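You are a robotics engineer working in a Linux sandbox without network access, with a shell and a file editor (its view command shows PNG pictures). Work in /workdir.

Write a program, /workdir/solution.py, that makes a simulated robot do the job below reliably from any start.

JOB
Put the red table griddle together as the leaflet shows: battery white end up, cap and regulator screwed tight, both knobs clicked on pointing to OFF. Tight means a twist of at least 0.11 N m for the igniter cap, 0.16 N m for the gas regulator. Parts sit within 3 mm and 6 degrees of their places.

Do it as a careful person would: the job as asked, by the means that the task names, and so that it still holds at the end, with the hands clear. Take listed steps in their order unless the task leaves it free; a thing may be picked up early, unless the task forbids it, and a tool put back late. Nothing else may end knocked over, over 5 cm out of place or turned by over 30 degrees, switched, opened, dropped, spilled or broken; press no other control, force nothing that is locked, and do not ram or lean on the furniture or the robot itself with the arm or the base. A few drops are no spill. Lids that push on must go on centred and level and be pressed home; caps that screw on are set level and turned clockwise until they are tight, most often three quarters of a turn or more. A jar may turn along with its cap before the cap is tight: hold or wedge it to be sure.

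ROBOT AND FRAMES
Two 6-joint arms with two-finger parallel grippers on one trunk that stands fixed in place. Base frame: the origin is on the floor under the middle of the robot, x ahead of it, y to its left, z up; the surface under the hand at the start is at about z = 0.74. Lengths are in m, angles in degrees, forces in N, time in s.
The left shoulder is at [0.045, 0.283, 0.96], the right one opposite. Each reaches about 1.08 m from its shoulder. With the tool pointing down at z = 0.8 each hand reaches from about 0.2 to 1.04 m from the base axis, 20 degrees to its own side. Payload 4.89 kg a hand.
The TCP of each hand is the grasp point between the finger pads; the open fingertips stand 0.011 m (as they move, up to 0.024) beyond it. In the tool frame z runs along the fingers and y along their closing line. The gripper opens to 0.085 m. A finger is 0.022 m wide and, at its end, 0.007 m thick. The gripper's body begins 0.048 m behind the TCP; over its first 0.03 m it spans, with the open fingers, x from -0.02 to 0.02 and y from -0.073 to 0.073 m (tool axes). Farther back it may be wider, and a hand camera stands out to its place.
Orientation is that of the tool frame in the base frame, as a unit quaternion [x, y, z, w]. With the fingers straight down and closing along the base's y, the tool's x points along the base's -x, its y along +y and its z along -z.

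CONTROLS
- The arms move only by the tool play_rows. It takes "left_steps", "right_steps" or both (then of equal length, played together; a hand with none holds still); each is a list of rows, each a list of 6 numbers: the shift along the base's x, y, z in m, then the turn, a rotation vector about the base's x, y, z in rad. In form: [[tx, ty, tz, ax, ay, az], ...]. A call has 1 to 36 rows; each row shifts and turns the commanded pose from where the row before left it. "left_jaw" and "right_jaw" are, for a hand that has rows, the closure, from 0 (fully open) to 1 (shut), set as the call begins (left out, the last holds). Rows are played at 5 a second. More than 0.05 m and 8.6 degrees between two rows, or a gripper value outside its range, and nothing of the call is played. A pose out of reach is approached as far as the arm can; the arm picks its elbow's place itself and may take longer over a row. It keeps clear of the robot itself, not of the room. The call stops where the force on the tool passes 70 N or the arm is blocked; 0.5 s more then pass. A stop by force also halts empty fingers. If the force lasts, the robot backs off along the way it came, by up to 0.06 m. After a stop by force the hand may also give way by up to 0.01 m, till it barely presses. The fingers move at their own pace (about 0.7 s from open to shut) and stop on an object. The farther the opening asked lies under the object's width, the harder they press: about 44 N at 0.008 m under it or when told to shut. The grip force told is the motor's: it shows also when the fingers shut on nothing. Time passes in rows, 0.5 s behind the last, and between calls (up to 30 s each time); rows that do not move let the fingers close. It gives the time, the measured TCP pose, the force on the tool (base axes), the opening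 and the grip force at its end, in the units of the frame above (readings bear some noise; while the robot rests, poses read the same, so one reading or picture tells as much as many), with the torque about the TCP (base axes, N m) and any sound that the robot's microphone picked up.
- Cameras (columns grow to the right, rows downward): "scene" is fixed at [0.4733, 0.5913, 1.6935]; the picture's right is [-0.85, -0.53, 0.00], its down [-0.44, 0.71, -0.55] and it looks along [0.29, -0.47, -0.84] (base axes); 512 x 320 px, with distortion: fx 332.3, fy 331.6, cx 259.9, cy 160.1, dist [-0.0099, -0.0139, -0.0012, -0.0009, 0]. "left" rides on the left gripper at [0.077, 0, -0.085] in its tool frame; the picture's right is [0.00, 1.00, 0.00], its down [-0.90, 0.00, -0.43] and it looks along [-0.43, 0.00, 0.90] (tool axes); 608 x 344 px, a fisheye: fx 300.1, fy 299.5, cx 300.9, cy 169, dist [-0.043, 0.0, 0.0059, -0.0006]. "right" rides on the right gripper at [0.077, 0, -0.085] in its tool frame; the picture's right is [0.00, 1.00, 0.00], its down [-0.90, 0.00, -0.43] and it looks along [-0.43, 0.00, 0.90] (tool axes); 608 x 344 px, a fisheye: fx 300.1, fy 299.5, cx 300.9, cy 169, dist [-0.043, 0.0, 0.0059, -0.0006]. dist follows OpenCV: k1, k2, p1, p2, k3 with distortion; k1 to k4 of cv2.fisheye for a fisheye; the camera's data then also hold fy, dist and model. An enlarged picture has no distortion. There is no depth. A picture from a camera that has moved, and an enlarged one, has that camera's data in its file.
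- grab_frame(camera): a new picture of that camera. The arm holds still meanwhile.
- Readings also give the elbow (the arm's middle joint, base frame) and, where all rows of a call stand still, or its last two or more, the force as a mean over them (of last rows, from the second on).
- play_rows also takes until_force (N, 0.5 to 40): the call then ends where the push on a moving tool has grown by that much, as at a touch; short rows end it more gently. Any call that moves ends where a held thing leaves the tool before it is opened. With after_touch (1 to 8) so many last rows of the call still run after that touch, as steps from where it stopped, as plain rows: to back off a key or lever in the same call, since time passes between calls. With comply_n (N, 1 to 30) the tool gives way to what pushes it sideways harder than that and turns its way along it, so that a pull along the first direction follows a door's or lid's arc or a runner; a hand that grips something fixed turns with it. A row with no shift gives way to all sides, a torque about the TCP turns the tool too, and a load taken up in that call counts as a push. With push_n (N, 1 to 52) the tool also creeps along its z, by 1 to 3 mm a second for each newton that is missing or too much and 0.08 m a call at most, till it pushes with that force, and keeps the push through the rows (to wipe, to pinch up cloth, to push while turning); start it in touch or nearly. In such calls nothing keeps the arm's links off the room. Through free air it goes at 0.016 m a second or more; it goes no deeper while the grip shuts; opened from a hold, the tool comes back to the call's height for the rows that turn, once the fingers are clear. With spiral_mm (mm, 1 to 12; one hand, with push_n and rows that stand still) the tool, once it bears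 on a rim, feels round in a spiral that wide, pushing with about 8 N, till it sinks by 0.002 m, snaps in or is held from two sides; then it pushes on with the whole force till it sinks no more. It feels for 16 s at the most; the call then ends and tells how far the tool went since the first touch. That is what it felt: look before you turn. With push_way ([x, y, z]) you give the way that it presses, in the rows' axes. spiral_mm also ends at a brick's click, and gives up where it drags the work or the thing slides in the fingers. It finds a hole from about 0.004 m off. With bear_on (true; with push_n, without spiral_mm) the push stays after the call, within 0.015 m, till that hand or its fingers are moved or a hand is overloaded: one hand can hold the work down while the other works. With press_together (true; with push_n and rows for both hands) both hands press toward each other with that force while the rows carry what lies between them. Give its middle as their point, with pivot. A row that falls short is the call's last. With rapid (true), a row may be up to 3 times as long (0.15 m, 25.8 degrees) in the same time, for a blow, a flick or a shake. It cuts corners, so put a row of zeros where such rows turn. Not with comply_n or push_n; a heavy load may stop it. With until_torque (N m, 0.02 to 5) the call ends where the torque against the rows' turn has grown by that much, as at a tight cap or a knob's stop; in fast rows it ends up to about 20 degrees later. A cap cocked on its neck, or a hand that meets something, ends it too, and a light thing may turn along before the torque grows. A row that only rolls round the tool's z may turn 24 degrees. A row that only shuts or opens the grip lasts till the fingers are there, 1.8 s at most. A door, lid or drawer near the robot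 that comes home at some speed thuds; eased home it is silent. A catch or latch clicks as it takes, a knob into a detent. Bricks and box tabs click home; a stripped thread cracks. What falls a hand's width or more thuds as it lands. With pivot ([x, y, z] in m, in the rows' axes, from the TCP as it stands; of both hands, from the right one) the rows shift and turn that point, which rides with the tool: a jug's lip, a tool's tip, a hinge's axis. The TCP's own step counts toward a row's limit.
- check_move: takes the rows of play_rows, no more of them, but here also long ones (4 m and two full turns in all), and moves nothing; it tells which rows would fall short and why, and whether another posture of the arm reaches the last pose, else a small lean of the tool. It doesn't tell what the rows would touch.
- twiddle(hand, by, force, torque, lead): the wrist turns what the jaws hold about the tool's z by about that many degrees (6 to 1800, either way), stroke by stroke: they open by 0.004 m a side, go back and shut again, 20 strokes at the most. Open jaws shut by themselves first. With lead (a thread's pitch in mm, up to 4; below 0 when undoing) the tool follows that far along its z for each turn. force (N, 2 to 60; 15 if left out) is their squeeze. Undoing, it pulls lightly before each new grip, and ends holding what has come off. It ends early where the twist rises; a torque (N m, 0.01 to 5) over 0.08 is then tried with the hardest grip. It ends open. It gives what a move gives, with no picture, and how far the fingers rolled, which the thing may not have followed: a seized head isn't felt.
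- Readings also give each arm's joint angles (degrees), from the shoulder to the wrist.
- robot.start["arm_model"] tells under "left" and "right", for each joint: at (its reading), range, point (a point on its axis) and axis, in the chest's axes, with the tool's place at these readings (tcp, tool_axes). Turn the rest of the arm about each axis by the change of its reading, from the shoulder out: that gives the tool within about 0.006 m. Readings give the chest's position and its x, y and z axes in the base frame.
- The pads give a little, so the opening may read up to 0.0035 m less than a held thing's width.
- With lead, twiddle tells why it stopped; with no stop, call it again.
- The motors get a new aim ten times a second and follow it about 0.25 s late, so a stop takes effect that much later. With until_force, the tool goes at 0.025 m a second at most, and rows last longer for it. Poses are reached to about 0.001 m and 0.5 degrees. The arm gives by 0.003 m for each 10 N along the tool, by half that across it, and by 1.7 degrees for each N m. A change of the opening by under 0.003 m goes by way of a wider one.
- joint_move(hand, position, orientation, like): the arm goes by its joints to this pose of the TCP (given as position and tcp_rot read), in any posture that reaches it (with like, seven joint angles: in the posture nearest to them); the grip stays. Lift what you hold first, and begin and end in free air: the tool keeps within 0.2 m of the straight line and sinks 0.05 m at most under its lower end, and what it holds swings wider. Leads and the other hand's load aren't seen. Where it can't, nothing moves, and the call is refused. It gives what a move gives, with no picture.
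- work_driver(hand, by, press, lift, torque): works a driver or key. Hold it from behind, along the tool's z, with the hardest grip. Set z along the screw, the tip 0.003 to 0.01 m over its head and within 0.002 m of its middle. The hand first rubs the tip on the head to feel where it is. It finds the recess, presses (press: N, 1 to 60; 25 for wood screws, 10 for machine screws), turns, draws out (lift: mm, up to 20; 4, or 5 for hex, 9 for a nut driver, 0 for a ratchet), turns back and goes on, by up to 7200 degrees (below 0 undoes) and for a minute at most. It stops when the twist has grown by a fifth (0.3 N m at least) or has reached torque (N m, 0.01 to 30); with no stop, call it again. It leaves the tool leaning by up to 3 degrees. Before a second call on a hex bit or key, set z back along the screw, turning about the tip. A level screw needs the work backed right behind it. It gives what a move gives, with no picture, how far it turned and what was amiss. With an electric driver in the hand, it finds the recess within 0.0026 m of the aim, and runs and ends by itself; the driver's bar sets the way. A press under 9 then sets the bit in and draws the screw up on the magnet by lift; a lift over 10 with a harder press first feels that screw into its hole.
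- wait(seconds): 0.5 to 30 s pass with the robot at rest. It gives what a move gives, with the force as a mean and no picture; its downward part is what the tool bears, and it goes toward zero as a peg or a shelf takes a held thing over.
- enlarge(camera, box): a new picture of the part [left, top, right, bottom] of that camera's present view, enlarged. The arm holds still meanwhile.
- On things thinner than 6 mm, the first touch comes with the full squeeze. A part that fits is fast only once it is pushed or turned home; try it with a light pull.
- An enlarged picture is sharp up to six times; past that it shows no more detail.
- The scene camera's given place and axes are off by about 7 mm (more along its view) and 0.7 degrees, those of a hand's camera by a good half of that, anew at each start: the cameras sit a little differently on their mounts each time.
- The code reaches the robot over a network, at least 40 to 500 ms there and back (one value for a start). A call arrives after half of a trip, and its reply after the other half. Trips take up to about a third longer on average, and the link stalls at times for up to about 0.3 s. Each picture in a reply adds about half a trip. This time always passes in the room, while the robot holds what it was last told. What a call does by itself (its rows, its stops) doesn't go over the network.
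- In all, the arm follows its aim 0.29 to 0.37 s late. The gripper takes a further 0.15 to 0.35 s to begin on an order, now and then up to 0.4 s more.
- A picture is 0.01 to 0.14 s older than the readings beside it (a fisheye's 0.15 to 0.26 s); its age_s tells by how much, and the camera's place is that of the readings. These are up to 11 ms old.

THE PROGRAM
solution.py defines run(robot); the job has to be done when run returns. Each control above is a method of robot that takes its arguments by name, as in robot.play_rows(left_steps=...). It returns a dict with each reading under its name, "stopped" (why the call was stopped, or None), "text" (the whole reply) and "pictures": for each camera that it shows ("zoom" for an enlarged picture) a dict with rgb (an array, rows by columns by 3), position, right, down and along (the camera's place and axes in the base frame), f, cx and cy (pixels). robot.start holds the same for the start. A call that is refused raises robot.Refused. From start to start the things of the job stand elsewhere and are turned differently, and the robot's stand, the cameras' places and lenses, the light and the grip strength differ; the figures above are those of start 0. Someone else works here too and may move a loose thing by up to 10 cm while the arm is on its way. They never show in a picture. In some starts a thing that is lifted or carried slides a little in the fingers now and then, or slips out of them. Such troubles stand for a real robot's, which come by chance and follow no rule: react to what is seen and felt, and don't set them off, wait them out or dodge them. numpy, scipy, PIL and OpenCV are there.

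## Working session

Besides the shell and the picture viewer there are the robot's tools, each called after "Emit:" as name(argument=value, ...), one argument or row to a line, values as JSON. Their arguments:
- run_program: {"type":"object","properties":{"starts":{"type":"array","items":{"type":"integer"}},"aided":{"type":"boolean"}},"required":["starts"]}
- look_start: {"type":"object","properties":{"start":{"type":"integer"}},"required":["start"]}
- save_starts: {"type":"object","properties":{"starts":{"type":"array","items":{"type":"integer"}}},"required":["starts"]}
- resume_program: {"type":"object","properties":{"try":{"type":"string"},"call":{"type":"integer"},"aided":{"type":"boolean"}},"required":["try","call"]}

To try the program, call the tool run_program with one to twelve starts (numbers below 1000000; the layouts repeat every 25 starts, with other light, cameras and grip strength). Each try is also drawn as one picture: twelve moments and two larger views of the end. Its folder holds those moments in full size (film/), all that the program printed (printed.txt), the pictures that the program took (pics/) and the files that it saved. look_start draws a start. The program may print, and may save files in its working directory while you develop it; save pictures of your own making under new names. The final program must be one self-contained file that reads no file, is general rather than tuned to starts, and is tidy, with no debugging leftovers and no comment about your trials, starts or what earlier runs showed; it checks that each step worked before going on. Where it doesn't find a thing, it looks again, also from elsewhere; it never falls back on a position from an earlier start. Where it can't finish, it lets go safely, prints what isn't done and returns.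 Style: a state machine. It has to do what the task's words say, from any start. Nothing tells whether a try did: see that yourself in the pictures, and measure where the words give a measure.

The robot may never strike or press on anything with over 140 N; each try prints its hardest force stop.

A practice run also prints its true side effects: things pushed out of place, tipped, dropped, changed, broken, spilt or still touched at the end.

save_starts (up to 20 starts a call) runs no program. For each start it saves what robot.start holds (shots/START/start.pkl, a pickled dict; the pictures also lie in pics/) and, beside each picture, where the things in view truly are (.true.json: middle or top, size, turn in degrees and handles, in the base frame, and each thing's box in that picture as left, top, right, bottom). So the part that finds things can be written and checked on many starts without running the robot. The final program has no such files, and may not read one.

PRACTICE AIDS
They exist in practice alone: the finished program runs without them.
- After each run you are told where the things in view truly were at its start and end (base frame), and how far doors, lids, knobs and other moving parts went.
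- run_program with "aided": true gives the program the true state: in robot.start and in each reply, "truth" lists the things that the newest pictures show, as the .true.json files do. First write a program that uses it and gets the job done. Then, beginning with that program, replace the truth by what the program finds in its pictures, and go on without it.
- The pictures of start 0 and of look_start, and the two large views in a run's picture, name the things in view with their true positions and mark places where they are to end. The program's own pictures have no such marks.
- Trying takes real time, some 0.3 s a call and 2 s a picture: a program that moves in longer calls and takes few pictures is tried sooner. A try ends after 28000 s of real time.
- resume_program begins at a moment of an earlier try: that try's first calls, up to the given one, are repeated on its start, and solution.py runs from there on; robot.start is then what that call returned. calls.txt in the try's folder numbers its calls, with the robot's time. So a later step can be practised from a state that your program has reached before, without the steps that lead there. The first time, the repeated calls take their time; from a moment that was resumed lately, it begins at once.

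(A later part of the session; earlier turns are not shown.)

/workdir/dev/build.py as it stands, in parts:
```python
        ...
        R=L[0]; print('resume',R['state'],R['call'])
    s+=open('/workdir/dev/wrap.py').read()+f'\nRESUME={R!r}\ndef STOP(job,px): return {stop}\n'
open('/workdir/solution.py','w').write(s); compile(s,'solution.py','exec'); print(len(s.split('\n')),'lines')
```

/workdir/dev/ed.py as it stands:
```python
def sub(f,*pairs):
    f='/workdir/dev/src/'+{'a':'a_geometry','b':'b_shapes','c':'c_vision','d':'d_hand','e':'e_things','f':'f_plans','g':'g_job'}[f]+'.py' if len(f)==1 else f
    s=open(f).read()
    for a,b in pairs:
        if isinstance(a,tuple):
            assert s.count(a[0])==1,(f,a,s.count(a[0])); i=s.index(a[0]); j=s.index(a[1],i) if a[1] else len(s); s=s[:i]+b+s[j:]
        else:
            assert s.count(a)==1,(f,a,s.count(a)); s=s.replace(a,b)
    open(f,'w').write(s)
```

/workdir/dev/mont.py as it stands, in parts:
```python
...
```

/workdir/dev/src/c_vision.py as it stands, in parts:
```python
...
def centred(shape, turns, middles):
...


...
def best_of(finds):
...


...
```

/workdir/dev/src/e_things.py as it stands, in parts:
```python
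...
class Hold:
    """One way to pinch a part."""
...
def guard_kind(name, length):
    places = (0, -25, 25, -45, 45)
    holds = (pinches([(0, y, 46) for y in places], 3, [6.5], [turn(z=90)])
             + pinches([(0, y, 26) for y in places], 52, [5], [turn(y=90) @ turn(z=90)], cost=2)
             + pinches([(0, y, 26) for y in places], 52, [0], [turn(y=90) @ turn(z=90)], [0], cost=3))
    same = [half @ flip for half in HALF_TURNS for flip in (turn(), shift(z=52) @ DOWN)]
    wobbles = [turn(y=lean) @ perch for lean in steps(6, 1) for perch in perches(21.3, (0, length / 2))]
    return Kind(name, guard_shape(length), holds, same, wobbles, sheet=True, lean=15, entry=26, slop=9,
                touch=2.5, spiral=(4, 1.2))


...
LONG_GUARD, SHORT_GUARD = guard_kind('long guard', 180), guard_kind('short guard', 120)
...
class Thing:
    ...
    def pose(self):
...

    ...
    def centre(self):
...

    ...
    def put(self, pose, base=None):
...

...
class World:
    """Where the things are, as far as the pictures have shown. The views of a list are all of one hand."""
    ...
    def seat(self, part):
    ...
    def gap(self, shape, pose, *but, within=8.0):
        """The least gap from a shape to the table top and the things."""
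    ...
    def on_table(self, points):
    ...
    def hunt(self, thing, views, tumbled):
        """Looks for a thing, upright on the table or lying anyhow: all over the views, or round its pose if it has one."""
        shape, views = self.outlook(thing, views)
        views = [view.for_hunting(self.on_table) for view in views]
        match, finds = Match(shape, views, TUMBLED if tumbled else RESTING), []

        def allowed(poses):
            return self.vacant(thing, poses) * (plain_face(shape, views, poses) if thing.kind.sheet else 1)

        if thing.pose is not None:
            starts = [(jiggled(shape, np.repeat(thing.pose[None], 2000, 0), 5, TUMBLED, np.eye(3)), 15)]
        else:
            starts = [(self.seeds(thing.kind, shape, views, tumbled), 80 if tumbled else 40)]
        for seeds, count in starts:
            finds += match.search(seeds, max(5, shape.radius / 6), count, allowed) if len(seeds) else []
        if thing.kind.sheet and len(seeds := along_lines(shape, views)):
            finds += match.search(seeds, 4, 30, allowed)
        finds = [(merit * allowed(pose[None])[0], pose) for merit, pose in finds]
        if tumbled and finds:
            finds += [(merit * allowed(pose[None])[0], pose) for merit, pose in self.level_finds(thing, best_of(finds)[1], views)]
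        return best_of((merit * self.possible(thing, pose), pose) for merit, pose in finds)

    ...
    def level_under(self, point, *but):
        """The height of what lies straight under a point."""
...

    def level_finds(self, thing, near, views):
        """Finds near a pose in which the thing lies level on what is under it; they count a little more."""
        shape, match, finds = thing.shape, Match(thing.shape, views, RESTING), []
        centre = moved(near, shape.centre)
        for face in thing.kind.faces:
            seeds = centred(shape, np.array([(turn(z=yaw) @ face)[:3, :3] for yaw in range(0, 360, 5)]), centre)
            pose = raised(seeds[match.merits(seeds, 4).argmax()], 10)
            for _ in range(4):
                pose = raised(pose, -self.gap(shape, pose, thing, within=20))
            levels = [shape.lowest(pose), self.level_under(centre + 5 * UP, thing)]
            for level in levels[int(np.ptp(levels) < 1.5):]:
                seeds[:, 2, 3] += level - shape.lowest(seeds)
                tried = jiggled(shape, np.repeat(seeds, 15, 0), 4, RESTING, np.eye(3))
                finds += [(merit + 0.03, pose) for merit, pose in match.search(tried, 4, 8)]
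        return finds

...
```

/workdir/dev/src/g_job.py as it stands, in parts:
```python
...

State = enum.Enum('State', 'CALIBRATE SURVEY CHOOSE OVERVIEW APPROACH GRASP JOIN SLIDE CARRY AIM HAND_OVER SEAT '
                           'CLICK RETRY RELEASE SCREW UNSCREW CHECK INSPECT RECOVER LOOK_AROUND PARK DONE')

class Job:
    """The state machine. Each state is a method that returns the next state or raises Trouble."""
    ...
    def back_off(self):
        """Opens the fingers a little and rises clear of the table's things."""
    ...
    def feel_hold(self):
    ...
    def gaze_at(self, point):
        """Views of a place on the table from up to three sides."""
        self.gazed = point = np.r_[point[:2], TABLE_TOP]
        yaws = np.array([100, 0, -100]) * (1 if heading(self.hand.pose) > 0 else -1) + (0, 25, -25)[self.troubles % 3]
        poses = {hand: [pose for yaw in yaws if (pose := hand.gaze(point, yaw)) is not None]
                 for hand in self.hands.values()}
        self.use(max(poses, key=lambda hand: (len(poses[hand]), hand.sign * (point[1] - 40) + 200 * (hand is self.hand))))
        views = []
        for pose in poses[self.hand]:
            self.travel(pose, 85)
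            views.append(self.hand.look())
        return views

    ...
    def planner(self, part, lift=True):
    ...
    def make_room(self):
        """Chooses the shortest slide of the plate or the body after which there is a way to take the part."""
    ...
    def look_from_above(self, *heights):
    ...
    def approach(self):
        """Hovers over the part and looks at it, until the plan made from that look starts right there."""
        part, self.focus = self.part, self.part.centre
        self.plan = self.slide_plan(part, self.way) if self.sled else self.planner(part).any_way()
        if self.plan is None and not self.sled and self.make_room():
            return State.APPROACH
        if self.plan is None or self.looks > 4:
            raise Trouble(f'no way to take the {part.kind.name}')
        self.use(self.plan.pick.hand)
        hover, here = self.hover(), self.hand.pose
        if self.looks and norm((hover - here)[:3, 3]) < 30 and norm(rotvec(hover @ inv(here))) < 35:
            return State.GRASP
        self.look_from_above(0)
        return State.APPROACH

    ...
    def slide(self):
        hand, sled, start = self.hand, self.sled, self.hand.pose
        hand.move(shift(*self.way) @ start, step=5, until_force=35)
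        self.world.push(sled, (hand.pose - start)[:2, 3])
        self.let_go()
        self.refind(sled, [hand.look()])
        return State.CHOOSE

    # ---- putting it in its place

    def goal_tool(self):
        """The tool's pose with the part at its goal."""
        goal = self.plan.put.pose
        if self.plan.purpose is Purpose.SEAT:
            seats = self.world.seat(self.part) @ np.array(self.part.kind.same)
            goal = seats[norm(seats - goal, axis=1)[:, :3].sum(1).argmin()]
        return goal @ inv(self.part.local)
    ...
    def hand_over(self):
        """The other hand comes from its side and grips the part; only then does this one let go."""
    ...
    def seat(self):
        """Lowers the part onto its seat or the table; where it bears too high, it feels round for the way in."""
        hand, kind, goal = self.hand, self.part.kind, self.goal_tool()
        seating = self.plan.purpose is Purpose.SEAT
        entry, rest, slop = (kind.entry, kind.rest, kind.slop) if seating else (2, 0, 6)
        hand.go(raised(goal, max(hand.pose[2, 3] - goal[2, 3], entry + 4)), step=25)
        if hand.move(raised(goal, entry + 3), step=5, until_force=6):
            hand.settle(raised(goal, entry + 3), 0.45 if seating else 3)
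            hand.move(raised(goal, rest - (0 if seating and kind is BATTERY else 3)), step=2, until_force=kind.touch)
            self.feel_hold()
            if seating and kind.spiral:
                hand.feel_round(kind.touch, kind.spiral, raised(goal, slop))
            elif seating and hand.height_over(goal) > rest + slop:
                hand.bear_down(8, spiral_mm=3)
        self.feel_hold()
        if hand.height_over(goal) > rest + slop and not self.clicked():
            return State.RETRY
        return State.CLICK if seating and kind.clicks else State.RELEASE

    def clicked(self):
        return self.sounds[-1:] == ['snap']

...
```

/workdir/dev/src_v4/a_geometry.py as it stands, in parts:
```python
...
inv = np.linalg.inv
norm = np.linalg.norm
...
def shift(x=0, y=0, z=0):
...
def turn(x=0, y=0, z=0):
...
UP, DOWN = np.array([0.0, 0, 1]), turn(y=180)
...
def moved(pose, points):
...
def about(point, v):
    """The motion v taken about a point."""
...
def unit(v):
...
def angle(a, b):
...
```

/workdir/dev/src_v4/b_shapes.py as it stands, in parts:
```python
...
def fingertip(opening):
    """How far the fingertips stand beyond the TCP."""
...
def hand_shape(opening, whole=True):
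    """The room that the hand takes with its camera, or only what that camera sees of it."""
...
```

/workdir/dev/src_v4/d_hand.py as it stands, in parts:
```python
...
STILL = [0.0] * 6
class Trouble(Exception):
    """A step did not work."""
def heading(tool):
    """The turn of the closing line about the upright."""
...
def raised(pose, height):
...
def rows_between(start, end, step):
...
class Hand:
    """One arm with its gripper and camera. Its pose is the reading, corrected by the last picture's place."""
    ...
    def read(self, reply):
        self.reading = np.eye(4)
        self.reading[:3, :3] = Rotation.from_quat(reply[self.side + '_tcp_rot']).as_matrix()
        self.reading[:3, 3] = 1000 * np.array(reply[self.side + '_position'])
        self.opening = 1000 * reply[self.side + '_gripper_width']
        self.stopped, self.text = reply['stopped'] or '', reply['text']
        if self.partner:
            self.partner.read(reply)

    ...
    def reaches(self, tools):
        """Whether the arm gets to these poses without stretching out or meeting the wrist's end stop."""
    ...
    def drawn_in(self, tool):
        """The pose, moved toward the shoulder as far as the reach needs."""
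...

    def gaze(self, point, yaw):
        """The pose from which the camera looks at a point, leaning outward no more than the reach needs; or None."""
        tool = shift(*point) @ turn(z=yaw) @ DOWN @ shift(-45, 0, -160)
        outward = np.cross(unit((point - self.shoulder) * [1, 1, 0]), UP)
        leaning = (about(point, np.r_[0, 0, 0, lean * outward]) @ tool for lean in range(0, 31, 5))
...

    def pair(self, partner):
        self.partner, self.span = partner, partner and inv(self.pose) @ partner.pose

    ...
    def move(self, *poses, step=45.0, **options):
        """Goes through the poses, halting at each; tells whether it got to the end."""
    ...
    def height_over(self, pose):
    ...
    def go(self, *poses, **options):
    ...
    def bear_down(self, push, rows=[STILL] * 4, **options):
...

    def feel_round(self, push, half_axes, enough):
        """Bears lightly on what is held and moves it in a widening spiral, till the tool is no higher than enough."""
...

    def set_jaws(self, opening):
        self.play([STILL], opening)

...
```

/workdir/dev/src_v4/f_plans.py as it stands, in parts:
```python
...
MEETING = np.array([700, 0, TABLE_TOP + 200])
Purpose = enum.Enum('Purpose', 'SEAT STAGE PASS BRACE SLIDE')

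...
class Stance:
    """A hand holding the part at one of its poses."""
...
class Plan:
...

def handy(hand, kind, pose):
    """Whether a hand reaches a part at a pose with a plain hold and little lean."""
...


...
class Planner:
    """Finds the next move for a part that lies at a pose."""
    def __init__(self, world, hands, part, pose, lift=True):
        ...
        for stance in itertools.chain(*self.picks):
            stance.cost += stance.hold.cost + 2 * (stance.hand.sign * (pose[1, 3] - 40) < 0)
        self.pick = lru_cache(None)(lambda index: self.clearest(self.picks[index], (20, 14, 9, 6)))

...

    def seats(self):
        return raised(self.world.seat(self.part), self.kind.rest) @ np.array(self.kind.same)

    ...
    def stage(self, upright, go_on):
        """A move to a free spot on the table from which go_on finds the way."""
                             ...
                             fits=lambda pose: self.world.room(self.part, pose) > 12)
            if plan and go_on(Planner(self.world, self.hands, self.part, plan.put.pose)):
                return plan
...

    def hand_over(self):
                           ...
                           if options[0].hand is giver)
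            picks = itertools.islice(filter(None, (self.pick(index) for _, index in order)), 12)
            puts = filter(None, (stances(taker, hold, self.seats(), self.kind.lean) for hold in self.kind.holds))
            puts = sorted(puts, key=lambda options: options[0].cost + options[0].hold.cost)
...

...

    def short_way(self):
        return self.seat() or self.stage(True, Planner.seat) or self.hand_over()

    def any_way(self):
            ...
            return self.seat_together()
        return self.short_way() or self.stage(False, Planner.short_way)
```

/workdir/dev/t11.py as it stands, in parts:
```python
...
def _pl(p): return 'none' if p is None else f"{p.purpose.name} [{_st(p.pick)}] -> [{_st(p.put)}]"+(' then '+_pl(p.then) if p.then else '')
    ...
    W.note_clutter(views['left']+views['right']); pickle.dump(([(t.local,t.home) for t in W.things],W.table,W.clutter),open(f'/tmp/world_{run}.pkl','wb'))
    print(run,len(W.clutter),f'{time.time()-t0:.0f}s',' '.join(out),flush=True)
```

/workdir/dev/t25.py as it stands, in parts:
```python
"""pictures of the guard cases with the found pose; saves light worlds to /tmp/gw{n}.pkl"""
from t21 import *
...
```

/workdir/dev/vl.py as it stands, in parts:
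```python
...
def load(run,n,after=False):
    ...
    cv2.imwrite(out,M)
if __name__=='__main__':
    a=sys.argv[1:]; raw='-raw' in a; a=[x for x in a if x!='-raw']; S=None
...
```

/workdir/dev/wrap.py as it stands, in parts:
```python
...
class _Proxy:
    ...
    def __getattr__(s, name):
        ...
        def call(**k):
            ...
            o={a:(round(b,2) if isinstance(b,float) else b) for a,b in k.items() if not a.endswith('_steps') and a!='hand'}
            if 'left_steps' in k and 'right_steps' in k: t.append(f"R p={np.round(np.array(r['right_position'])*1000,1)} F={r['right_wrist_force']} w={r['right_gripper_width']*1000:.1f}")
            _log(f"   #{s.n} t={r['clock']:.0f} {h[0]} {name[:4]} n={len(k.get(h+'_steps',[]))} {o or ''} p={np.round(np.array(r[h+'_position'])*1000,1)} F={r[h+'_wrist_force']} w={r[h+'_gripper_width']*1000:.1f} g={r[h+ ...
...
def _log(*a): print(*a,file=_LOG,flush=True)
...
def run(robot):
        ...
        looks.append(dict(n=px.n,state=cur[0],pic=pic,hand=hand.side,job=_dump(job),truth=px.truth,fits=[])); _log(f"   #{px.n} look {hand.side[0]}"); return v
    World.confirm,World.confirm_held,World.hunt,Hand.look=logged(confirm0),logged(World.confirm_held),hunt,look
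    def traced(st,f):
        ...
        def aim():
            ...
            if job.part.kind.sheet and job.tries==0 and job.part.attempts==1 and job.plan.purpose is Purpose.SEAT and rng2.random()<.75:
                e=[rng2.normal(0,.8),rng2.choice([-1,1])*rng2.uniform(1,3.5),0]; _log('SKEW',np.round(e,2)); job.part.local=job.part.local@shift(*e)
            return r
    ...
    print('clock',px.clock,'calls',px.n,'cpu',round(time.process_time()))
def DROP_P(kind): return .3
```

View /workdir/start0/pics/000_scene.png

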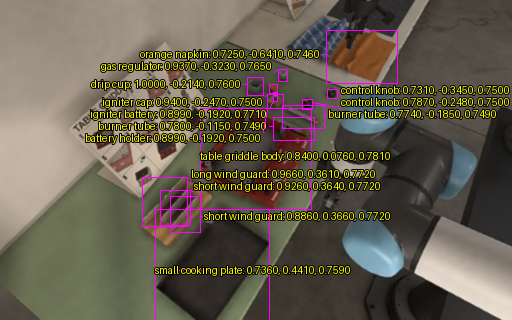

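```bash
cd /workdir/dev; cp -r src src_v5; cat > /tmp/e1.py <<'E'
import sys; sys.path.insert(0,'/workdir/dev')
from ed import sub
sub('d',
("""        self.stopped, self.text = reply['stopped'] or '', reply['text']
""","""        self.force, self.moment = np.array(reply[self.side + '_wrist_force']), 1000 * np.array(reply[self.side + '_moment'])
        self.stopped, self.text = reply['stopped'] or '', reply['text']
"""),
(("    def gaze(self, point, yaw):","    def pair("),
'''    def leaning(self, point, yaw, offset, leans):
        """The pose at an offset from a point, pointing down and leaning outward as the reach needs; or None."""
        tool = shift(*point) @ turn(z=yaw) @ DOWN @ shift(*offset)
        outward = np.cross(unit((point - self.shoulder) * [1, 1, 0]), UP)
        return next(filter(self.reaches, (about(point, np.r_[0, 0, 0, lean * outward]) @ tool for lean in leans)), None)

'''),
(("    def feel_round(","    def set_jaws"),
'''    def leverage(self, point):
        """The level way from a point to where the tool's load bears, times that load."""
        return np.cross(UP, self.moment + np.cross(self.pose[:3, 3] - point, self.force))

'''))
sub('e',
("sheet=True, lean=15, entry=26, slop=9,\n                touch=2.5, spiral=(4, 1.2))","sheet=True, lean=15, entry=26, slop=7,\n                touch=2.5, spiral=(1.2, 2))"),
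("""    def level_finds(self""",'''    def laid_flat(self, sheet, pose):
        """The pose of a sheet once it has sunk onto what is under its middle."""
        middle = moved(pose, sheet.shape.centre)
        middle[2] = self.level_under(middle, sheet) + 1.5
        return centred(sheet.shape, (turn(z=heading(pose)) @ turn(y=90))[None, :3, :3], middle)[0]

    def level_finds(self'''),
("""            finds += [(merit * allowed(pose[None])[0], pose) for merit, pose in self.level_finds(thing, best_of(finds)[1], views)]
""","""            level = self.level_finds(thing, best_of(finds)[1], views)
            finds += [(merit * allowed(pose[None])[0], pose) for merit, pose in level]
"""))
sub('f',
("'SEAT STAGE PASS BRACE SLIDE'","'SEAT STAGE PASS BRACE SLIDE DRAG'"),
("""            stance.cost += stance.hold.cost + 2 * (stance.hand.sign * (pose[1, 3] - 40) < 0)
""","""            stance.cost += stance.hold.cost + detour(stance.hand, pose)
"""),
("def handy(",'''def detour(hand, pose):
    """The cost of using a hand at a pose: on the other's side of the table, or when it is cleared away."""
    return np.clip(hand.sign * (40 - pose[1, 3]) / 30, 0, 2) + 0.5 * (norm((hand.pose - hand.home)[:3, 3]) < 20)


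def handy('''),
("""            picks = itertools.islice(filter(None, (self.pick(index) for _, index in order)), 12)
""","""            picks = list(itertools.islice(filter(None, (self.pick(index) for _, index in order)), 12))
            if not picks:
                continue
"""),
("    def short_way(self):",'''    def presses(self):
        """The stances in which shut fingers bear on the part's middle, the least awkward first."""
        middle, options = moved(self.pose, self.part.shape.centre), []
        for hand, yaw in itertools.product(self.hands, (0, -45, 45, -90, 90)):
            tool = hand.leaning(middle + 6 * UP, yaw, (0, 0, -fingertip(0)), range(0, 46, 5))
            if tool is not None:
                hold = Hold(tuple(self.part.shape.centre), inv(self.pose) @ tool, turn(), 0, 0, False)
                cost = angle(tool[:3, 2], -UP) / 16 + abs(yaw) / 60 + detour(hand, self.pose)
                options.append(Stance(hand, hold, self.pose, cost))
        return sorted(options, key=attrgetter('cost'))

    def drags(self):
        """The straight ways along which a fingertip can draw a sheet till it lies flat and free, as plans."""
        world, part, presses = self.world, self.part, self.presses()
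        least = min(world.room(part, self.pose), 0) - 2.5
        for yaw in range(0, 360, 15):
            clear = presses
            for length in range(0, 221, 20):
                way = shift(*moved(turn(z=yaw), (length, 0, 0)))
                clear = [press for press in clear if press.hand.reaches(way @ press.tool)
                         and world.gap(hand_shape(0), way @ press.tool, part, within=4) > 2]
                if not clear or world.room(part, way @ self.pose) < least:
                    break
                goal = world.laid_flat(part, way @ self.pose)
                room = world.room(part, goal)
                if length and room > -0.5 and world.on_table(moved(goal, part.shape.corners)).all():
                    cost = length / 60 - room / 5 + norm(moved(goal, part.shape.centre)[:2] - [660, 0]) / 60
                    yield Plan(Purpose.DRAG, clear[0], replace(clear[0], pose=goal, cost=cost))

    def drag(self):
        """The best drag after which a sheet can be taken; else the one that frees it most."""
        plans = sorted(self.drags() if self.kind.sheet else (), key=attrgetter('cost'))
        helpful = (plan for plan in plans[:25] if Planner(self.world, self.hands, self.part, plan.put.pose).hand_over())
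        return next(itertools.chain(helpful, plans), None)

    def short_way(self):'''),
("return self.short_way() or self.stage(False, Planner.short_way)","return self.short_way() or self.drag() or self.stage(False, Planner.short_way)"))
sub('g',
("GRASP JOIN SLIDE CARRY AIM HAND_OVER SEAT '\n                           'CLICK","GRASP JOIN SLIDE DRAG CARRY AIM HAND_OVER '\n                           'SEAT CLICK"),
("""        poses = {hand: [pose for yaw in yaws if (pose := hand.gaze(point, yaw)) is not None]
                 for hand in self.hands.values()}
""","""        poses = {hand: [pose for yaw in yaws if (pose := hand.leaning(point, yaw, GAZE, range(0, 31, 5))) is not None]
                 for hand in self.hands.values()}
"""),
("\nState = enum.Enum(","GAZE = (-45, 0, -160)   # the tool's offset, in its own axes, from a point that its camera looks at\n\nState = enum.Enum("),
("""        if self.plan is None or self.looks > 4:
            raise Trouble(f'no way to take the {part.kind.name}')
""","""        if self.plan is None or self.looks > 4:
            if part.base is None and part.fallen:
                part.put(None)
            raise Trouble(f'no way to take the {part.kind.name}')
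"""),
("""            return State.GRASP
        self.look_from_above(0)""","""            return State.DRAG if self.plan.purpose is Purpose.DRAG else State.GRASP
        self.look_from_above(0)"""),
("    # ---- putting it in its place",'''    def drag(self):
        """Presses the shut fingers on a sheet and draws it along to where it can be taken."""
        hand, part, plan = self.hand, self.part, self.plan
        tool, way = plan.pick.tool, (moved(plan.put.pose, part.shape.centre) - part.centre) * [1, 1, 0]
        hand.go(hand.drawn_in(raised(tool, hand.pose[2, 3] - tool[2, 3])), opening=0)
        hand.move(raised(tool, 8), step=5, until_force=4)
        if not hand.stopped:
            hand.move(raised(tool, -14), step=2, until_force=3)
        hand.bear_down(5, rows_between(hand.pose, shift(*way) @ hand.pose, 4))
        part.put(plan.put.pose)
        self.focus = part.centre
        self.back_off()
        return State.LOOK_AROUND

    # ---- putting it in its place'''),
("                hand.feel_round(kind.touch, kind.spiral, raised(goal, slop))","                self.feel_round(goal)"),
("    def clicked(self):",'''    def feel_round(self, goal):
        """Bears lightly on the part in a widening spiral till it sinks in. A sheet also shifts away from an end that bears."""
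        hand, part, kind = self.hand, self.part, self.part.kind
        spiral = [(0.15 + i / 42) * (i > 0) * moved(turn(z=30 * i), (1, 0, 0)) * np.r_[kind.spiral, 0] for i in range(37)]
        for ways in np.split(np.diff(moved(turn(z=heading(goal)), spiral), axis=0), 9):
            height, along = hand.height_over(goal), part.pose[:3, 1]
            if height < kind.slop:
                break
            leverage = hand.leverage(self.world.seat(part)[:3, 3] + 21 * UP) @ along
            ways -= 0.22 * np.sign(leverage) * along * (kind.sheet and abs(leverage) > 60)
            hand.bear_down(kind.touch, np.c_[ways / 1000, 0 * ways].tolist() + [STILL] * 2)
            self.feel_hold()
            if hand.height_over(goal) < height - 2:
                hand.move(raised(hand.pose, -3 - hand.height_over(goal)), step=2, until_force=kind.touch)

    def clicked(self):'''))
E
python /tmp/e1.py; cat lib.py | head -20; cat > t26.py <<'E'
"""plans for the saved guard cases"""
from vl import *
from vl import _R
from t11 import _pl
import time
def world(n):
    d=pickle.load(open(f'/tmp/gw{n}.pkl','rb')); job=Job(_R); W=job.world
    for t,(b,l,h) in zip(W.things,d['things']): t.base=None if b is None else W.things[b]; t.local=l; t.home=h
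    W.table,W.clutter,W.surveyed=d['table'],d['clutter'],True
    job.part=p=W.things[d['k']]; p.put(d['T']); return job,W,p,d['ok']
if __name__=='__main__':
  for n in ([int(x) for x in sys.argv[2:]] or range(21)):
    if n%2!=int(sys.argv[1]) and len(sys.argv)<3: continue
    job,W,p,ok=world(n)
    if not ok: continue
    for k in range(4):
        t0=time.time(); plan=job.planner(p).any_way()
        print(n,k,p.centre.round(),p.pose[2,:3].round(2),_pl(plan)[:150],f'{time.time()-t0:.0f}s',flush=True)
        if plan is None: print('   room',job.make_room() and (job.sled.kind.name,job.way.round())); break
        if plan.purpose is not Purpose.DRAG: break
        p.put(plan.put.pose)
E
export OMP_NUM_THREADS=1; (python t26.py 0 >/tmp/a.txt 2>&1 & python t26.py 1 > /tmp/b.txt 2>&1; wait); sort -n -s -k1,1 /tmp/a.txt /tmp/b.txt
```

```text
import glob,pickle,json,time
from mont import mont
for _f in sorted(glob.glob('/workdir/dev/src/[a-h]_*.py')): exec(compile(open(_f).read(),_f,'exec'))
def data(s): return pickle.load(open(f'/workdir/runs/012_start{s}/data.pkl','rb'))
def get(s,name,h): return [d for d in data(s) if d['name']==name and d['hand']==h][0]
def draw(view,items,S=1.5,gain=1.4,sees=True):
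    im=cv2.resize(np.clip(view.rgb[...,::-1]*gain,0,255).astype(np.uint8),None,fx=S,fy=S,interpolation=cv2.INTER_CUBIC)
    for shape,pose in items:
        if sees:
            P,uv,n=view.edge_points(shape,pose)
            if not len(P): continue
            o,g=view.nearest_edges(uv,n,2)
        else:
            uv=view.project(moved(pose,shape.points[shape.outline(pose,view.eye)])); o=g=np.zeros(len(uv))
        for u,oo,gg in zip(uv,o,g):
            if np.abs(u).max()<2000: cv2.circle(im,tuple((((u+.5)*S-.5)*16).astype(int)),14,(255,0,255) if gg<2.4 else (0,255,0) if abs(oo)<1 else (255,255,0),-1,cv2.LINE_AA,4)
    return im[::-1,::-1].copy()
def vec(T): return np.round(np.r_[T[:3,3],rotvec(T)],2)
np.set_printoptions(suppress=True,linewidth=200)
KIND={'table griddle body':(BODY,(12,0,-41)),'burner tube':(BURNER,(0,0,-9)),'igniter battery':(BATTERY,(0,0,-25)),'short wind guard':(SHORT_GUARD,(0,0,-26)),'long wind guard':(LONG_GUARD,(0,0,-26)),'drip cup':(CUP,(0,0,-20)),'small cooking plate':(PLATE,(-11,0,-19)),'control knob':(KNOB,(0,0,-10)),'igniter cap':(CAP,(0,0,-10)),'gas regulator':(REGULATOR,(0,0,-25)),'battery holder':(HOLDER,(0,0,-10)),'guard block':(BLOCK,(0,0,-10))}
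0 0 [846. 163. 782.] [0.9  0.44 0.03] PASS [l w52+20 c5.0 lean4 hd-86] -> [l w52+20.0 c0.0 lean45 hd0] then SEAT [r w3+20.0 c0.0 lean45 hd31] -> [r w3+9 c0.8 lean0 hd3] 2s
   room ('body', array([-18.,  18.,   0.]))
   room ('cooking plate', array([-18.,  18.,   0.]))
   room False
1 0 [812. 302. 779.] [ 0.95 -0.21 -0.22] PASS [l w52+20 c5.0 lean13 hd-50] -> [l w52+20.0 c0.0 lean47 hd-159] then SEAT [r w3+20.0 c0.0 lean47 hd21] -> [r w3+9 c1.8 lean15 hd4] 1s
2 0 [986. 377. 755.] [-0.88 -0.   -0.48] DRAG [l w0+20.0 c0.3 lean5 hd-0] -> [l w0+20.0 c8.2 lean33 hd1] 3s
2 1 [996. 416. 742.] [-1.  0.  0.] DRAG [l w0+20.0 c0.3 lean5 hd-0] -> [l w0+20.0 c7.2 lean5 hd-0] 3s
2 2 [996. 476. 742.] [-1.  0.  0.] DRAG [l w0+20.0 c0.3 lean5 hd0] -> [l w0+20.0 c6.3 lean5 hd0] 3s
2 3 [996. 496. 742.] [-1.  0.  0.] DRAG [l w0+20.0 c0.3 lean5 hd0] -> [l w0+20.0 c6.5 lean5 hd0] 4s
4 0 [968. 312. 751.] [ 0.9   0.01 -0.44] DRAG [l w0+20.0 c0.0 lean0 hd-0] -> [l w0+20.0 c5.5 lean154 hd-111] 6s
4 1 [958. 273. 742.] [-1.  0.  0.] DRAG [l w0+20.0 c0.0 lean0 hd-0] -> [l w0+20.0 c5.0 lean0 hd-0] 9s
4 2 [943. 259. 742.] [-1.  0.  0.] DRAG [l w0+20.0 c0.0 lean0 hd-0] -> [l w0+20.0 c4.8 lean0 hd-0] 11s
4 3 [943. 239. 742.] [-1.  0.  0.] DRAG [l w0+20.0 c0.0 lean0 hd-0] -> [l w0+20.0 c4.7 lean0 hd-0] 10s
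5 0 [1016.  248.  741.] [-1. -0.  0.] DRAG [l w0+20.0 c1.7 lean15 hd-44] -> [l w0+20.0 c3.2 lean15 hd-44] 6s
5 1 [964. 218. 742.] [-1.  0.  0.] PASS [l w52+10 c6.0 lean0 hd30] -> [l w52+20.0 c0.0 lean45 hd-11] then SEAT [r w3+20.0 c0.0 lean45 hd-0] -> [r w3+9 c1.4 lean8 hd3] 1s
6 0 [853. 350. 757.] [ 0.88 -0.06  0.47] DRAG [l w0+20.0 c0.0 lean0 hd-0] -> [l w0+20.0 c10.1 lean152 hd-7] 10s
6 1 [853. 530. 742.] [-1.  0.  0.] PASS [l w52+10 c6.5 lean0 hd-93] -> [l w52+20.0 c0.0 lean45 hd-159] then SEAT [r w3+20.0 c0.0 lean45 hd-0] -> [r w3+9 c1.8 lean15 hd3] 1s
9 0 [839. 260. 742.] [-1. -0. -0.] DRAG [l w0+20.0 c1.5 lean0 hd-90] -> [l w0+20.0 c5.1 lean0 hd-90] 14s
9 1 [659. 260. 742.] [-1.  0.  0.] PASS [r w52+10 c7.6 lean0 hd-7] -> [r w52+20.0 c0.0 lean45 hd11] then SEAT [l w3+20.0 c0.0 lean45 hd0] -> [l w3+9 c1.4 lean8 hd1] 1s
10 0 [932. 336. 783.] [-0.53 -0.01  0.85] SEAT [l w3+20 c7.8 lean32 hd-85] -> [l w3+9 c2.3 lean0 hd84] 0s
11 0 [942. 431. 774.] [-0.84 -0.01  0.54] DRAG [l w0+20.0 c0.0 lean0 hd-0] -> [l w0+20.0 c8.9 lean33 hd1] 6s
11 1 [956. 417. 761.] [-1.  0.  0.] DRAG [l w0+20.0 c0.0 lean0 hd0] -> [l w0+20.0 c8.6 lean0 hd0] 7s
11 2 [956. 397. 761.] [-1.  0.  0.] DRAG [l w0+20.0 c0.0 lean0 hd0] -> [l w0+20.0 c8.4 lean0 hd0] 7s
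11 3 [962. 378. 761.] [-1.  0.  0.] DRAG [l w0+20.0 c0.0 lean0 hd0] -> [l w0+20.0 c8.0 lean0 hd0] 8s
12 0 [899. 289. 741.] [-1. -0. -0.] DRAG [l w0+20.0 c0.0 lean0 hd-0] -> [l w0+20.0 c6.6 lean0 hd0] 17s
12 1 [865. 309. 742.] [-1.  0.  0.] PASS [l w52+10 c6.9 lean0 hd-20] -> [l w52+20.0 c0.0 lean45 hd-11] then SEAT [r w3+20.0 c0.0 lean45 hd-0] -> [r w3+9 c1.5 lean8 hd-2] 1s
13 0 [834. 352. 742.] [-1. -0.  0.] none 2s
14 0 [937. 386. 772.] [-0.81  0.05  0.58] DRAG [l w0+20.0 c0.0 lean0 hd0] -> [l w0+20.0 c8.1 lean36 hd0] 7s
14 1 [947. 369. 762.] [-1.  0.  0.] DRAG [l w0+20.0 c0.0 lean0 hd-0] -> [l w0+20.0 c7.8 lean0 hd-0] 13s
14 2 [942. 349. 762.] [-1.  0.  0.] DRAG [l w0+20.0 c0.0 lean0 hd-0] -> [l w0+20.0 c6.6 lean0 hd-0] 14s
14 3 [942. 189. 742.] [-1.  0.  0.] none 2s
15 0 [939. 398. 764.] [-0.96 -0.    0.26] none 3s
16 0 [955. 264. 752.] [-0.91 -0.01 -0.42] DRAG [l w0+20.0 c0.0 lean0 hd-0] -> [l w0+20.0 c4.8 lean25 hd0] 8s
16 1 [927. 236. 742.] [-1.  0.  0.] DRAG [l w0+20.0 c0.8 lean0 hd45] -> [l w0+20.0 c4.6 lean0 hd45] 5s
16 2 [946. 230. 742.] [-1.  0.  0.] DRAG [l w0+20.0 c0.0 lean0 hd-0] -> [l w0+20.0 c4.8 lean0 hd-0] 4s
16 3 [936. 248. 742.] [-1.  0.  0.] DRAG [l w0+20.0 c0.0 lean0 hd-0] -> [l w0+20.0 c4.6 lean0 hd-0] 5s
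17 0 [895. 323. 760.] [-1.    0.04  0.04] DRAG [l w0+20.0 c0.0 lean0 hd-0] -> [l w0+20.0 c6.3 lean3 hd0] 7s
17 1 [792. 263. 742.] [-1.  0.  0.] PASS [l w52+7 c7.5 lean0 hd61] -> [l w52+20.0 c0.0 lean45 hd0] then SEAT [r w3+20.0 c0.0 lean45 hd-0] -> [r w3+9 c0.9 lean0 hd-1] 2s
18 0 [933. 357. 765.] [-1.  0.  0.] DRAG [l w0+20.0 c0.0 lean0 hd0] -> [l w0+20.0 c5.9 lean0 hd0] 22s
18 1 [829. 297. 742.] [-1.  0.  0.] DRAG [l w0+20.0 c0.0 lean0 hd0] -> [l w0+20.0 c3.9 lean0 hd0] 25s
18 2 [819. 280. 742.] [-1.  0.  0.] DRAG [l w0+20.0 c0.0 lean0 hd0] -> [l w0+20.0 c4.2 lean0 hd0] 29s
18 3 [829. 297. 742.] [-1.  0.  0.] DRAG [l w0+20.0 c0.0 lean0 hd0] -> [l w0+20.0 c3.9 lean0 hd0] 21s
```

```bash
cd /workdir/dev; cat > /tmp/e2.py <<'E'
import sys; sys.path.insert(0,'/workdir/dev')
from ed import sub
sub('f',
(("    def drags(self):","    def short_way(self):"),
'''    def drags(self, yaw, presses):
        """The plans for drawing a sheet straight along by a fingertip, to each place where it then lies flat."""
        world, part = self.world, self.part
        least = min(world.room(part, self.pose), 0) - 2.5
        for length in range(0, 281, 20):
            way = shift(*moved(turn(z=yaw), (length, 0, 0)))
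            presses = [press for press in presses if press.hand.reaches(way @ press.tool)
                       and world.gap(hand_shape(0), way @ press.tool, part, within=4) > 2]
            if not presses or world.room(part, way @ self.pose) < least:
                return
            goal = world.laid_flat(part, way @ self.pose)
            room = world.room(part, goal)
            if length and room > -0.5 and world.on_table(moved(goal, part.shape.corners)).all():
                cost = length / 60 - room / 5 + norm(moved(goal, part.shape.centre)[:2] - MEETING[:2]) / 60
                yield Plan(Purpose.DRAG, presses[0], replace(presses[0], pose=goal, cost=cost))

    def drag(self, legs):
        """The first of up to so many drags after which a sheet can be picked up, or None."""
        presses = self.presses()
        ways = [way for yaw in range(0, 360, 15) if (way := list(self.drags(yaw, presses)))]
        for plan in sorted(itertools.chain(*ways), key=attrgetter('cost')):
            after = self.after(plan)
            if any(map(after.pick, range(len(after.picks)))):
                return plan
        ends = [way[-1] for way in sorted(ways, key=len, reverse=True)[:8 * (legs > 1)]]
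        return next((plan for plan in ends if self.after(plan).drag(legs - 1)), None)

'''),
("go_on(Planner(self.world, self.hands, self.part, plan.put.pose))","go_on(self.after(plan))"),
("    def seats(self):",'''    def after(self, plan):
        return Planner(self.world, self.hands, self.part, plan.put.pose)

    def seats(self):'''),
("return self.short_way() or self.drag() or self.stage(False, Planner.short_way)","return self.short_way() or self.stage(False, Planner.short_way) or (self.drag(2) if self.kind.sheet else None)"))
E
python /tmp/e2.py; sed -i 's/_pl(plan)\[:150\]/(_pl(plan)[:60]+str(moved(plan.put.pose,p.shape.centre).round()) if plan else None)/; s/if plan.purpose is not Purpose.DRAG: break/if plan.purpose not in(Purpose.DRAG,Purpose.STAGE): break/; s/range(4):/range(5):/' t26.py
export OMP_NUM_THREADS=1; (python t26.py 0 >/tmp/a.txt 2>&1 & python t26.py 1 > /tmp/b.txt 2>&1; wait); sort -n -s -k1,1 /tmp/a.txt /tmp/b.txt
```

```text
0 0 [846. 163. 782.] [0.9  0.44 0.03] PASS [l w52+20 c5.0 lean4 hd-86] -> [l w52+20.0 c0.0 lean45 [679.   0. 914.] 2s
   room ('cooking plate', array([-18.,  18.,   0.]))
   room False
1 0 [812. 302. 779.] [ 0.95 -0.21 -0.22] PASS [l w52+20 c5.0 lean13 hd-50] -> [l w52+20.0 c0.0 lean47[719.  15. 920.] 1s
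2 0 [986. 377. 755.] [-0.88 -0.   -0.48] DRAG [l w0+20.0 c0.3 lean5 hd-0] -> [l w0+20.0 c9.4 lean33 h[986. 557. 742.] 5s
2 1 [986. 557. 742.] [-1.  0.  0.] DRAG [l w0+20.0 c0.3 lean5 hd0] -> [l w0+20.0 c7.5 lean5 hd0[934. 587. 742.] 3s
2 2 [934. 587. 742.] [-1.  0.  0.] STAGE [l w52+10 c5.7 lean0 hd-80] -> [l w52+10 c0.0 lean0 hd[ 715. -235.  742.] 2s
2 3 [ 715. -235.  742.] [1. 0. 0.] PASS [r w52+10 c5.4 lean0 hd-15] -> [r w52+20.0 c0.0 lean45 [700.  -6. 920.] 1s
4 0 [968. 312. 751.] [ 0.9   0.01 -0.44] DRAG [l w0+20.0 c0.0 lean0 hd-0] -> [l w0+20.0 c5.0 lean154 [958. 273. 742.] 4s
4 1 [958. 273. 742.] [-1.  0.  0.] STAGE [l w52+10 c5.4 lean0 hd33] -> [l w52+10 c0.0 lean0 hd-[ 745. -205.  742.] 3s
4 2 [ 745. -205.  742.] [1. 0. 0.] PASS [r w52+10 c5.1 lean0 hd-15] -> [r w52+20.0 c0.0 lean45 [700.  -6. 920.] 2s
5 0 [1016.  248.  741.] [-1. -0.  0.] DRAG [l w0+20.0 c1.7 lean15 hd-44] -> [l w0+20.0 c2.7 lean15[964. 218. 742.] 7s
5 1 [964. 218. 742.] [-1.  0.  0.] PASS [l w52+10 c6.0 lean0 hd30] -> [l w52+20.0 c0.0 lean45 h[724.   4. 922.] 1s
6 0 [853. 350. 757.] [ 0.88 -0.06  0.47] DRAG [l w0+20.0 c0.0 lean0 hd-0] -> [l w0+20.0 c9.9 lean152 [853. 530. 742.] 11s
6 1 [853. 530. 742.] [-1.  0.  0.] PASS [l w52+10 c6.5 lean0 hd-93] -> [l w52+20.0 c0.0 lean45 [688.   5. 921.] 1s
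9 0 [839. 260. 742.] [-1. -0. -0.] DRAG [l w0+20.0 c1.5 lean0 hd-90] -> [l w0+20.0 c5.2 lean0 h[659. 260. 742.] 19s
9 1 [659. 260. 742.] [-1.  0.  0.] PASS [r w52+10 c7.6 lean0 hd-7] -> [r w52+20.0 c0.0 lean45 h[724.  -4. 922.] 1s
10 0 [932. 336. 783.] [-0.53 -0.01  0.85] SEAT [l w3+20 c7.8 lean32 hd-85] -> [l w3+9 c2.3 lean0 hd84][903. 101. 800.] 0s
11 0 [942. 431. 774.] [-0.84 -0.01  0.54] DRAG [l w0+20.0 c0.0 lean0 hd-0] -> [l w0+20.0 c8.5 lean33 h[956. 417. 761.] 2s
11 1 [956. 417. 761.] [-1.  0.  0.] STAGE [l w52+10 c9.3 lean0 hd100] -> [l w52+10 c0.0 lean0 hd[ 715. -205.  742.] 2s
11 2 [ 715. -205.  742.] [1. 0. 0.] PASS [r w52+10 c5.4 lean0 hd-15] -> [r w52+20.0 c0.0 lean45 [700.  -6. 920.] 1s
12 0 [899. 289. 741.] [-1. -0. -0.] DRAG [l w0+20.0 c0.0 lean0 hd-0] -> [l w0+20.0 c6.3 lean0 hd[865. 309. 742.] 16s
12 1 [865. 309. 742.] [-1.  0.  0.] PASS [l w52+10 c6.9 lean0 hd-20] -> [l w52+20.0 c0.0 lean45 [724.   4. 922.] 1s
13 0 [834. 352. 742.] [-1. -0.  0.] None 3s
14 0 [937. 386. 772.] [-0.81  0.05  0.58] DRAG [l w0+20.0 c0.0 lean0 hd0] -> [l w0+20.0 c7.7 lean36 hd[947. 369. 762.] 2s
14 1 [947. 369. 762.] [-1.  0.  0.] STAGE [l w52+10 c7.6 lean0 hd84] -> [l w52+10 c0.5 lean0 hd-[ 685. -190.  742.] 2s
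14 2 [ 685. -190.  742.] [1. 0. 0.] PASS [r w52+10 c5.9 lean0 hd-45] -> [r w52+20.0 c0.0 lean45 [700.  -6. 920.] 1s
15 0 [939. 398. 764.] [-0.96 -0.    0.26] None 3s
16 0 [955. 264. 752.] [-0.91 -0.01 -0.42] DRAG [l w0+20.0 c0.8 lean0 hd45] -> [l w0+20.0 c4.3 lean25 h[920. 244. 742.] 31s
16 1 [920. 244. 742.] [-1.  0.  0.] DRAG [l w0+20.0 c0.8 lean0 hd45] -> [l w0+20.0 c4.1 lean0 hd[938. 234. 742.] 3s
16 2 [938. 234. 742.] [-1.  0.  0.] STAGE [l w52+10 c5.4 lean0 hd-1] -> [l w52+10 c1.2 lean0 hd-[ 640. -235.  742.] 3s
16 3 [ 640. -235.  742.] [1. 0. 0.] PASS [r w52+10 c6.3 lean0 hd90] -> [r w52+20.0 c0.0 lean45 h[700.  -6. 920.] 1s
17 0 [895. 323. 760.] [-1.    0.04  0.04] DRAG [l w0+20.0 c0.0 lean0 hd-0] -> [l w0+20.0 c6.1 lean3 hd[792. 263. 742.] 7s
17 1 [792. 263. 742.] [-1.  0.  0.] PASS [l w52+7 c7.5 lean0 hd61] -> [l w52+20.0 c0.0 lean45 hd[700.   6. 920.] 3s
18 0 [933. 357. 765.] [-1.  0.  0.] STAGE [l w52+10 c6.9 lean0 hd-114] -> [l w52+10 c0.5 lean0 h[ 685. -295.  742.] 2s
18 1 [ 685. -295.  742.] [1. 0. 0.] PASS [r w52+10 c5.6 lean0 hd-45] -> [r w52+20.0 c0.0 lean45 [700.  -6. 920.] 1s
```

```bash
cd /workdir/dev; python - <<'E'
from ed import sub
sub('/workdir/dev/wrap.py',
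("e=[rng2.normal(0,.8),rng2.choice([-1,1])*rng2.uniform(1,3.5),0]","e=[rng2.normal(0,.25),rng2.choice([-1,1])*rng2.uniform(1,3),0]"),
("def DROP_P(kind): return .3","def DROP_P(kind): return 1 if kind is LONG_GUARD else .5"),
("""            if 'left_steps' in k and 'right_steps' in k:""","""            if 'push_n' in k: t.append(f"M={r[h+'_moment']}")
            if 'left_steps' in k and 'right_steps' in k:"""),
("    World.confirm,World.confirm_held","""    lev0=Hand.leverage
    def lev(h,p): r=lev0(h,p); _log('      leverage',r.round(),'F',h.force); return r
    Hand.leverage=lev
    World.confirm,World.confirm_held"""))
E
python build.py dev "list(State.__members__) if job.troubles>6 or px.n>520 else (('ONLY',7,8,9),'SKEW','DROP')"
```

```text
2352 lines
```

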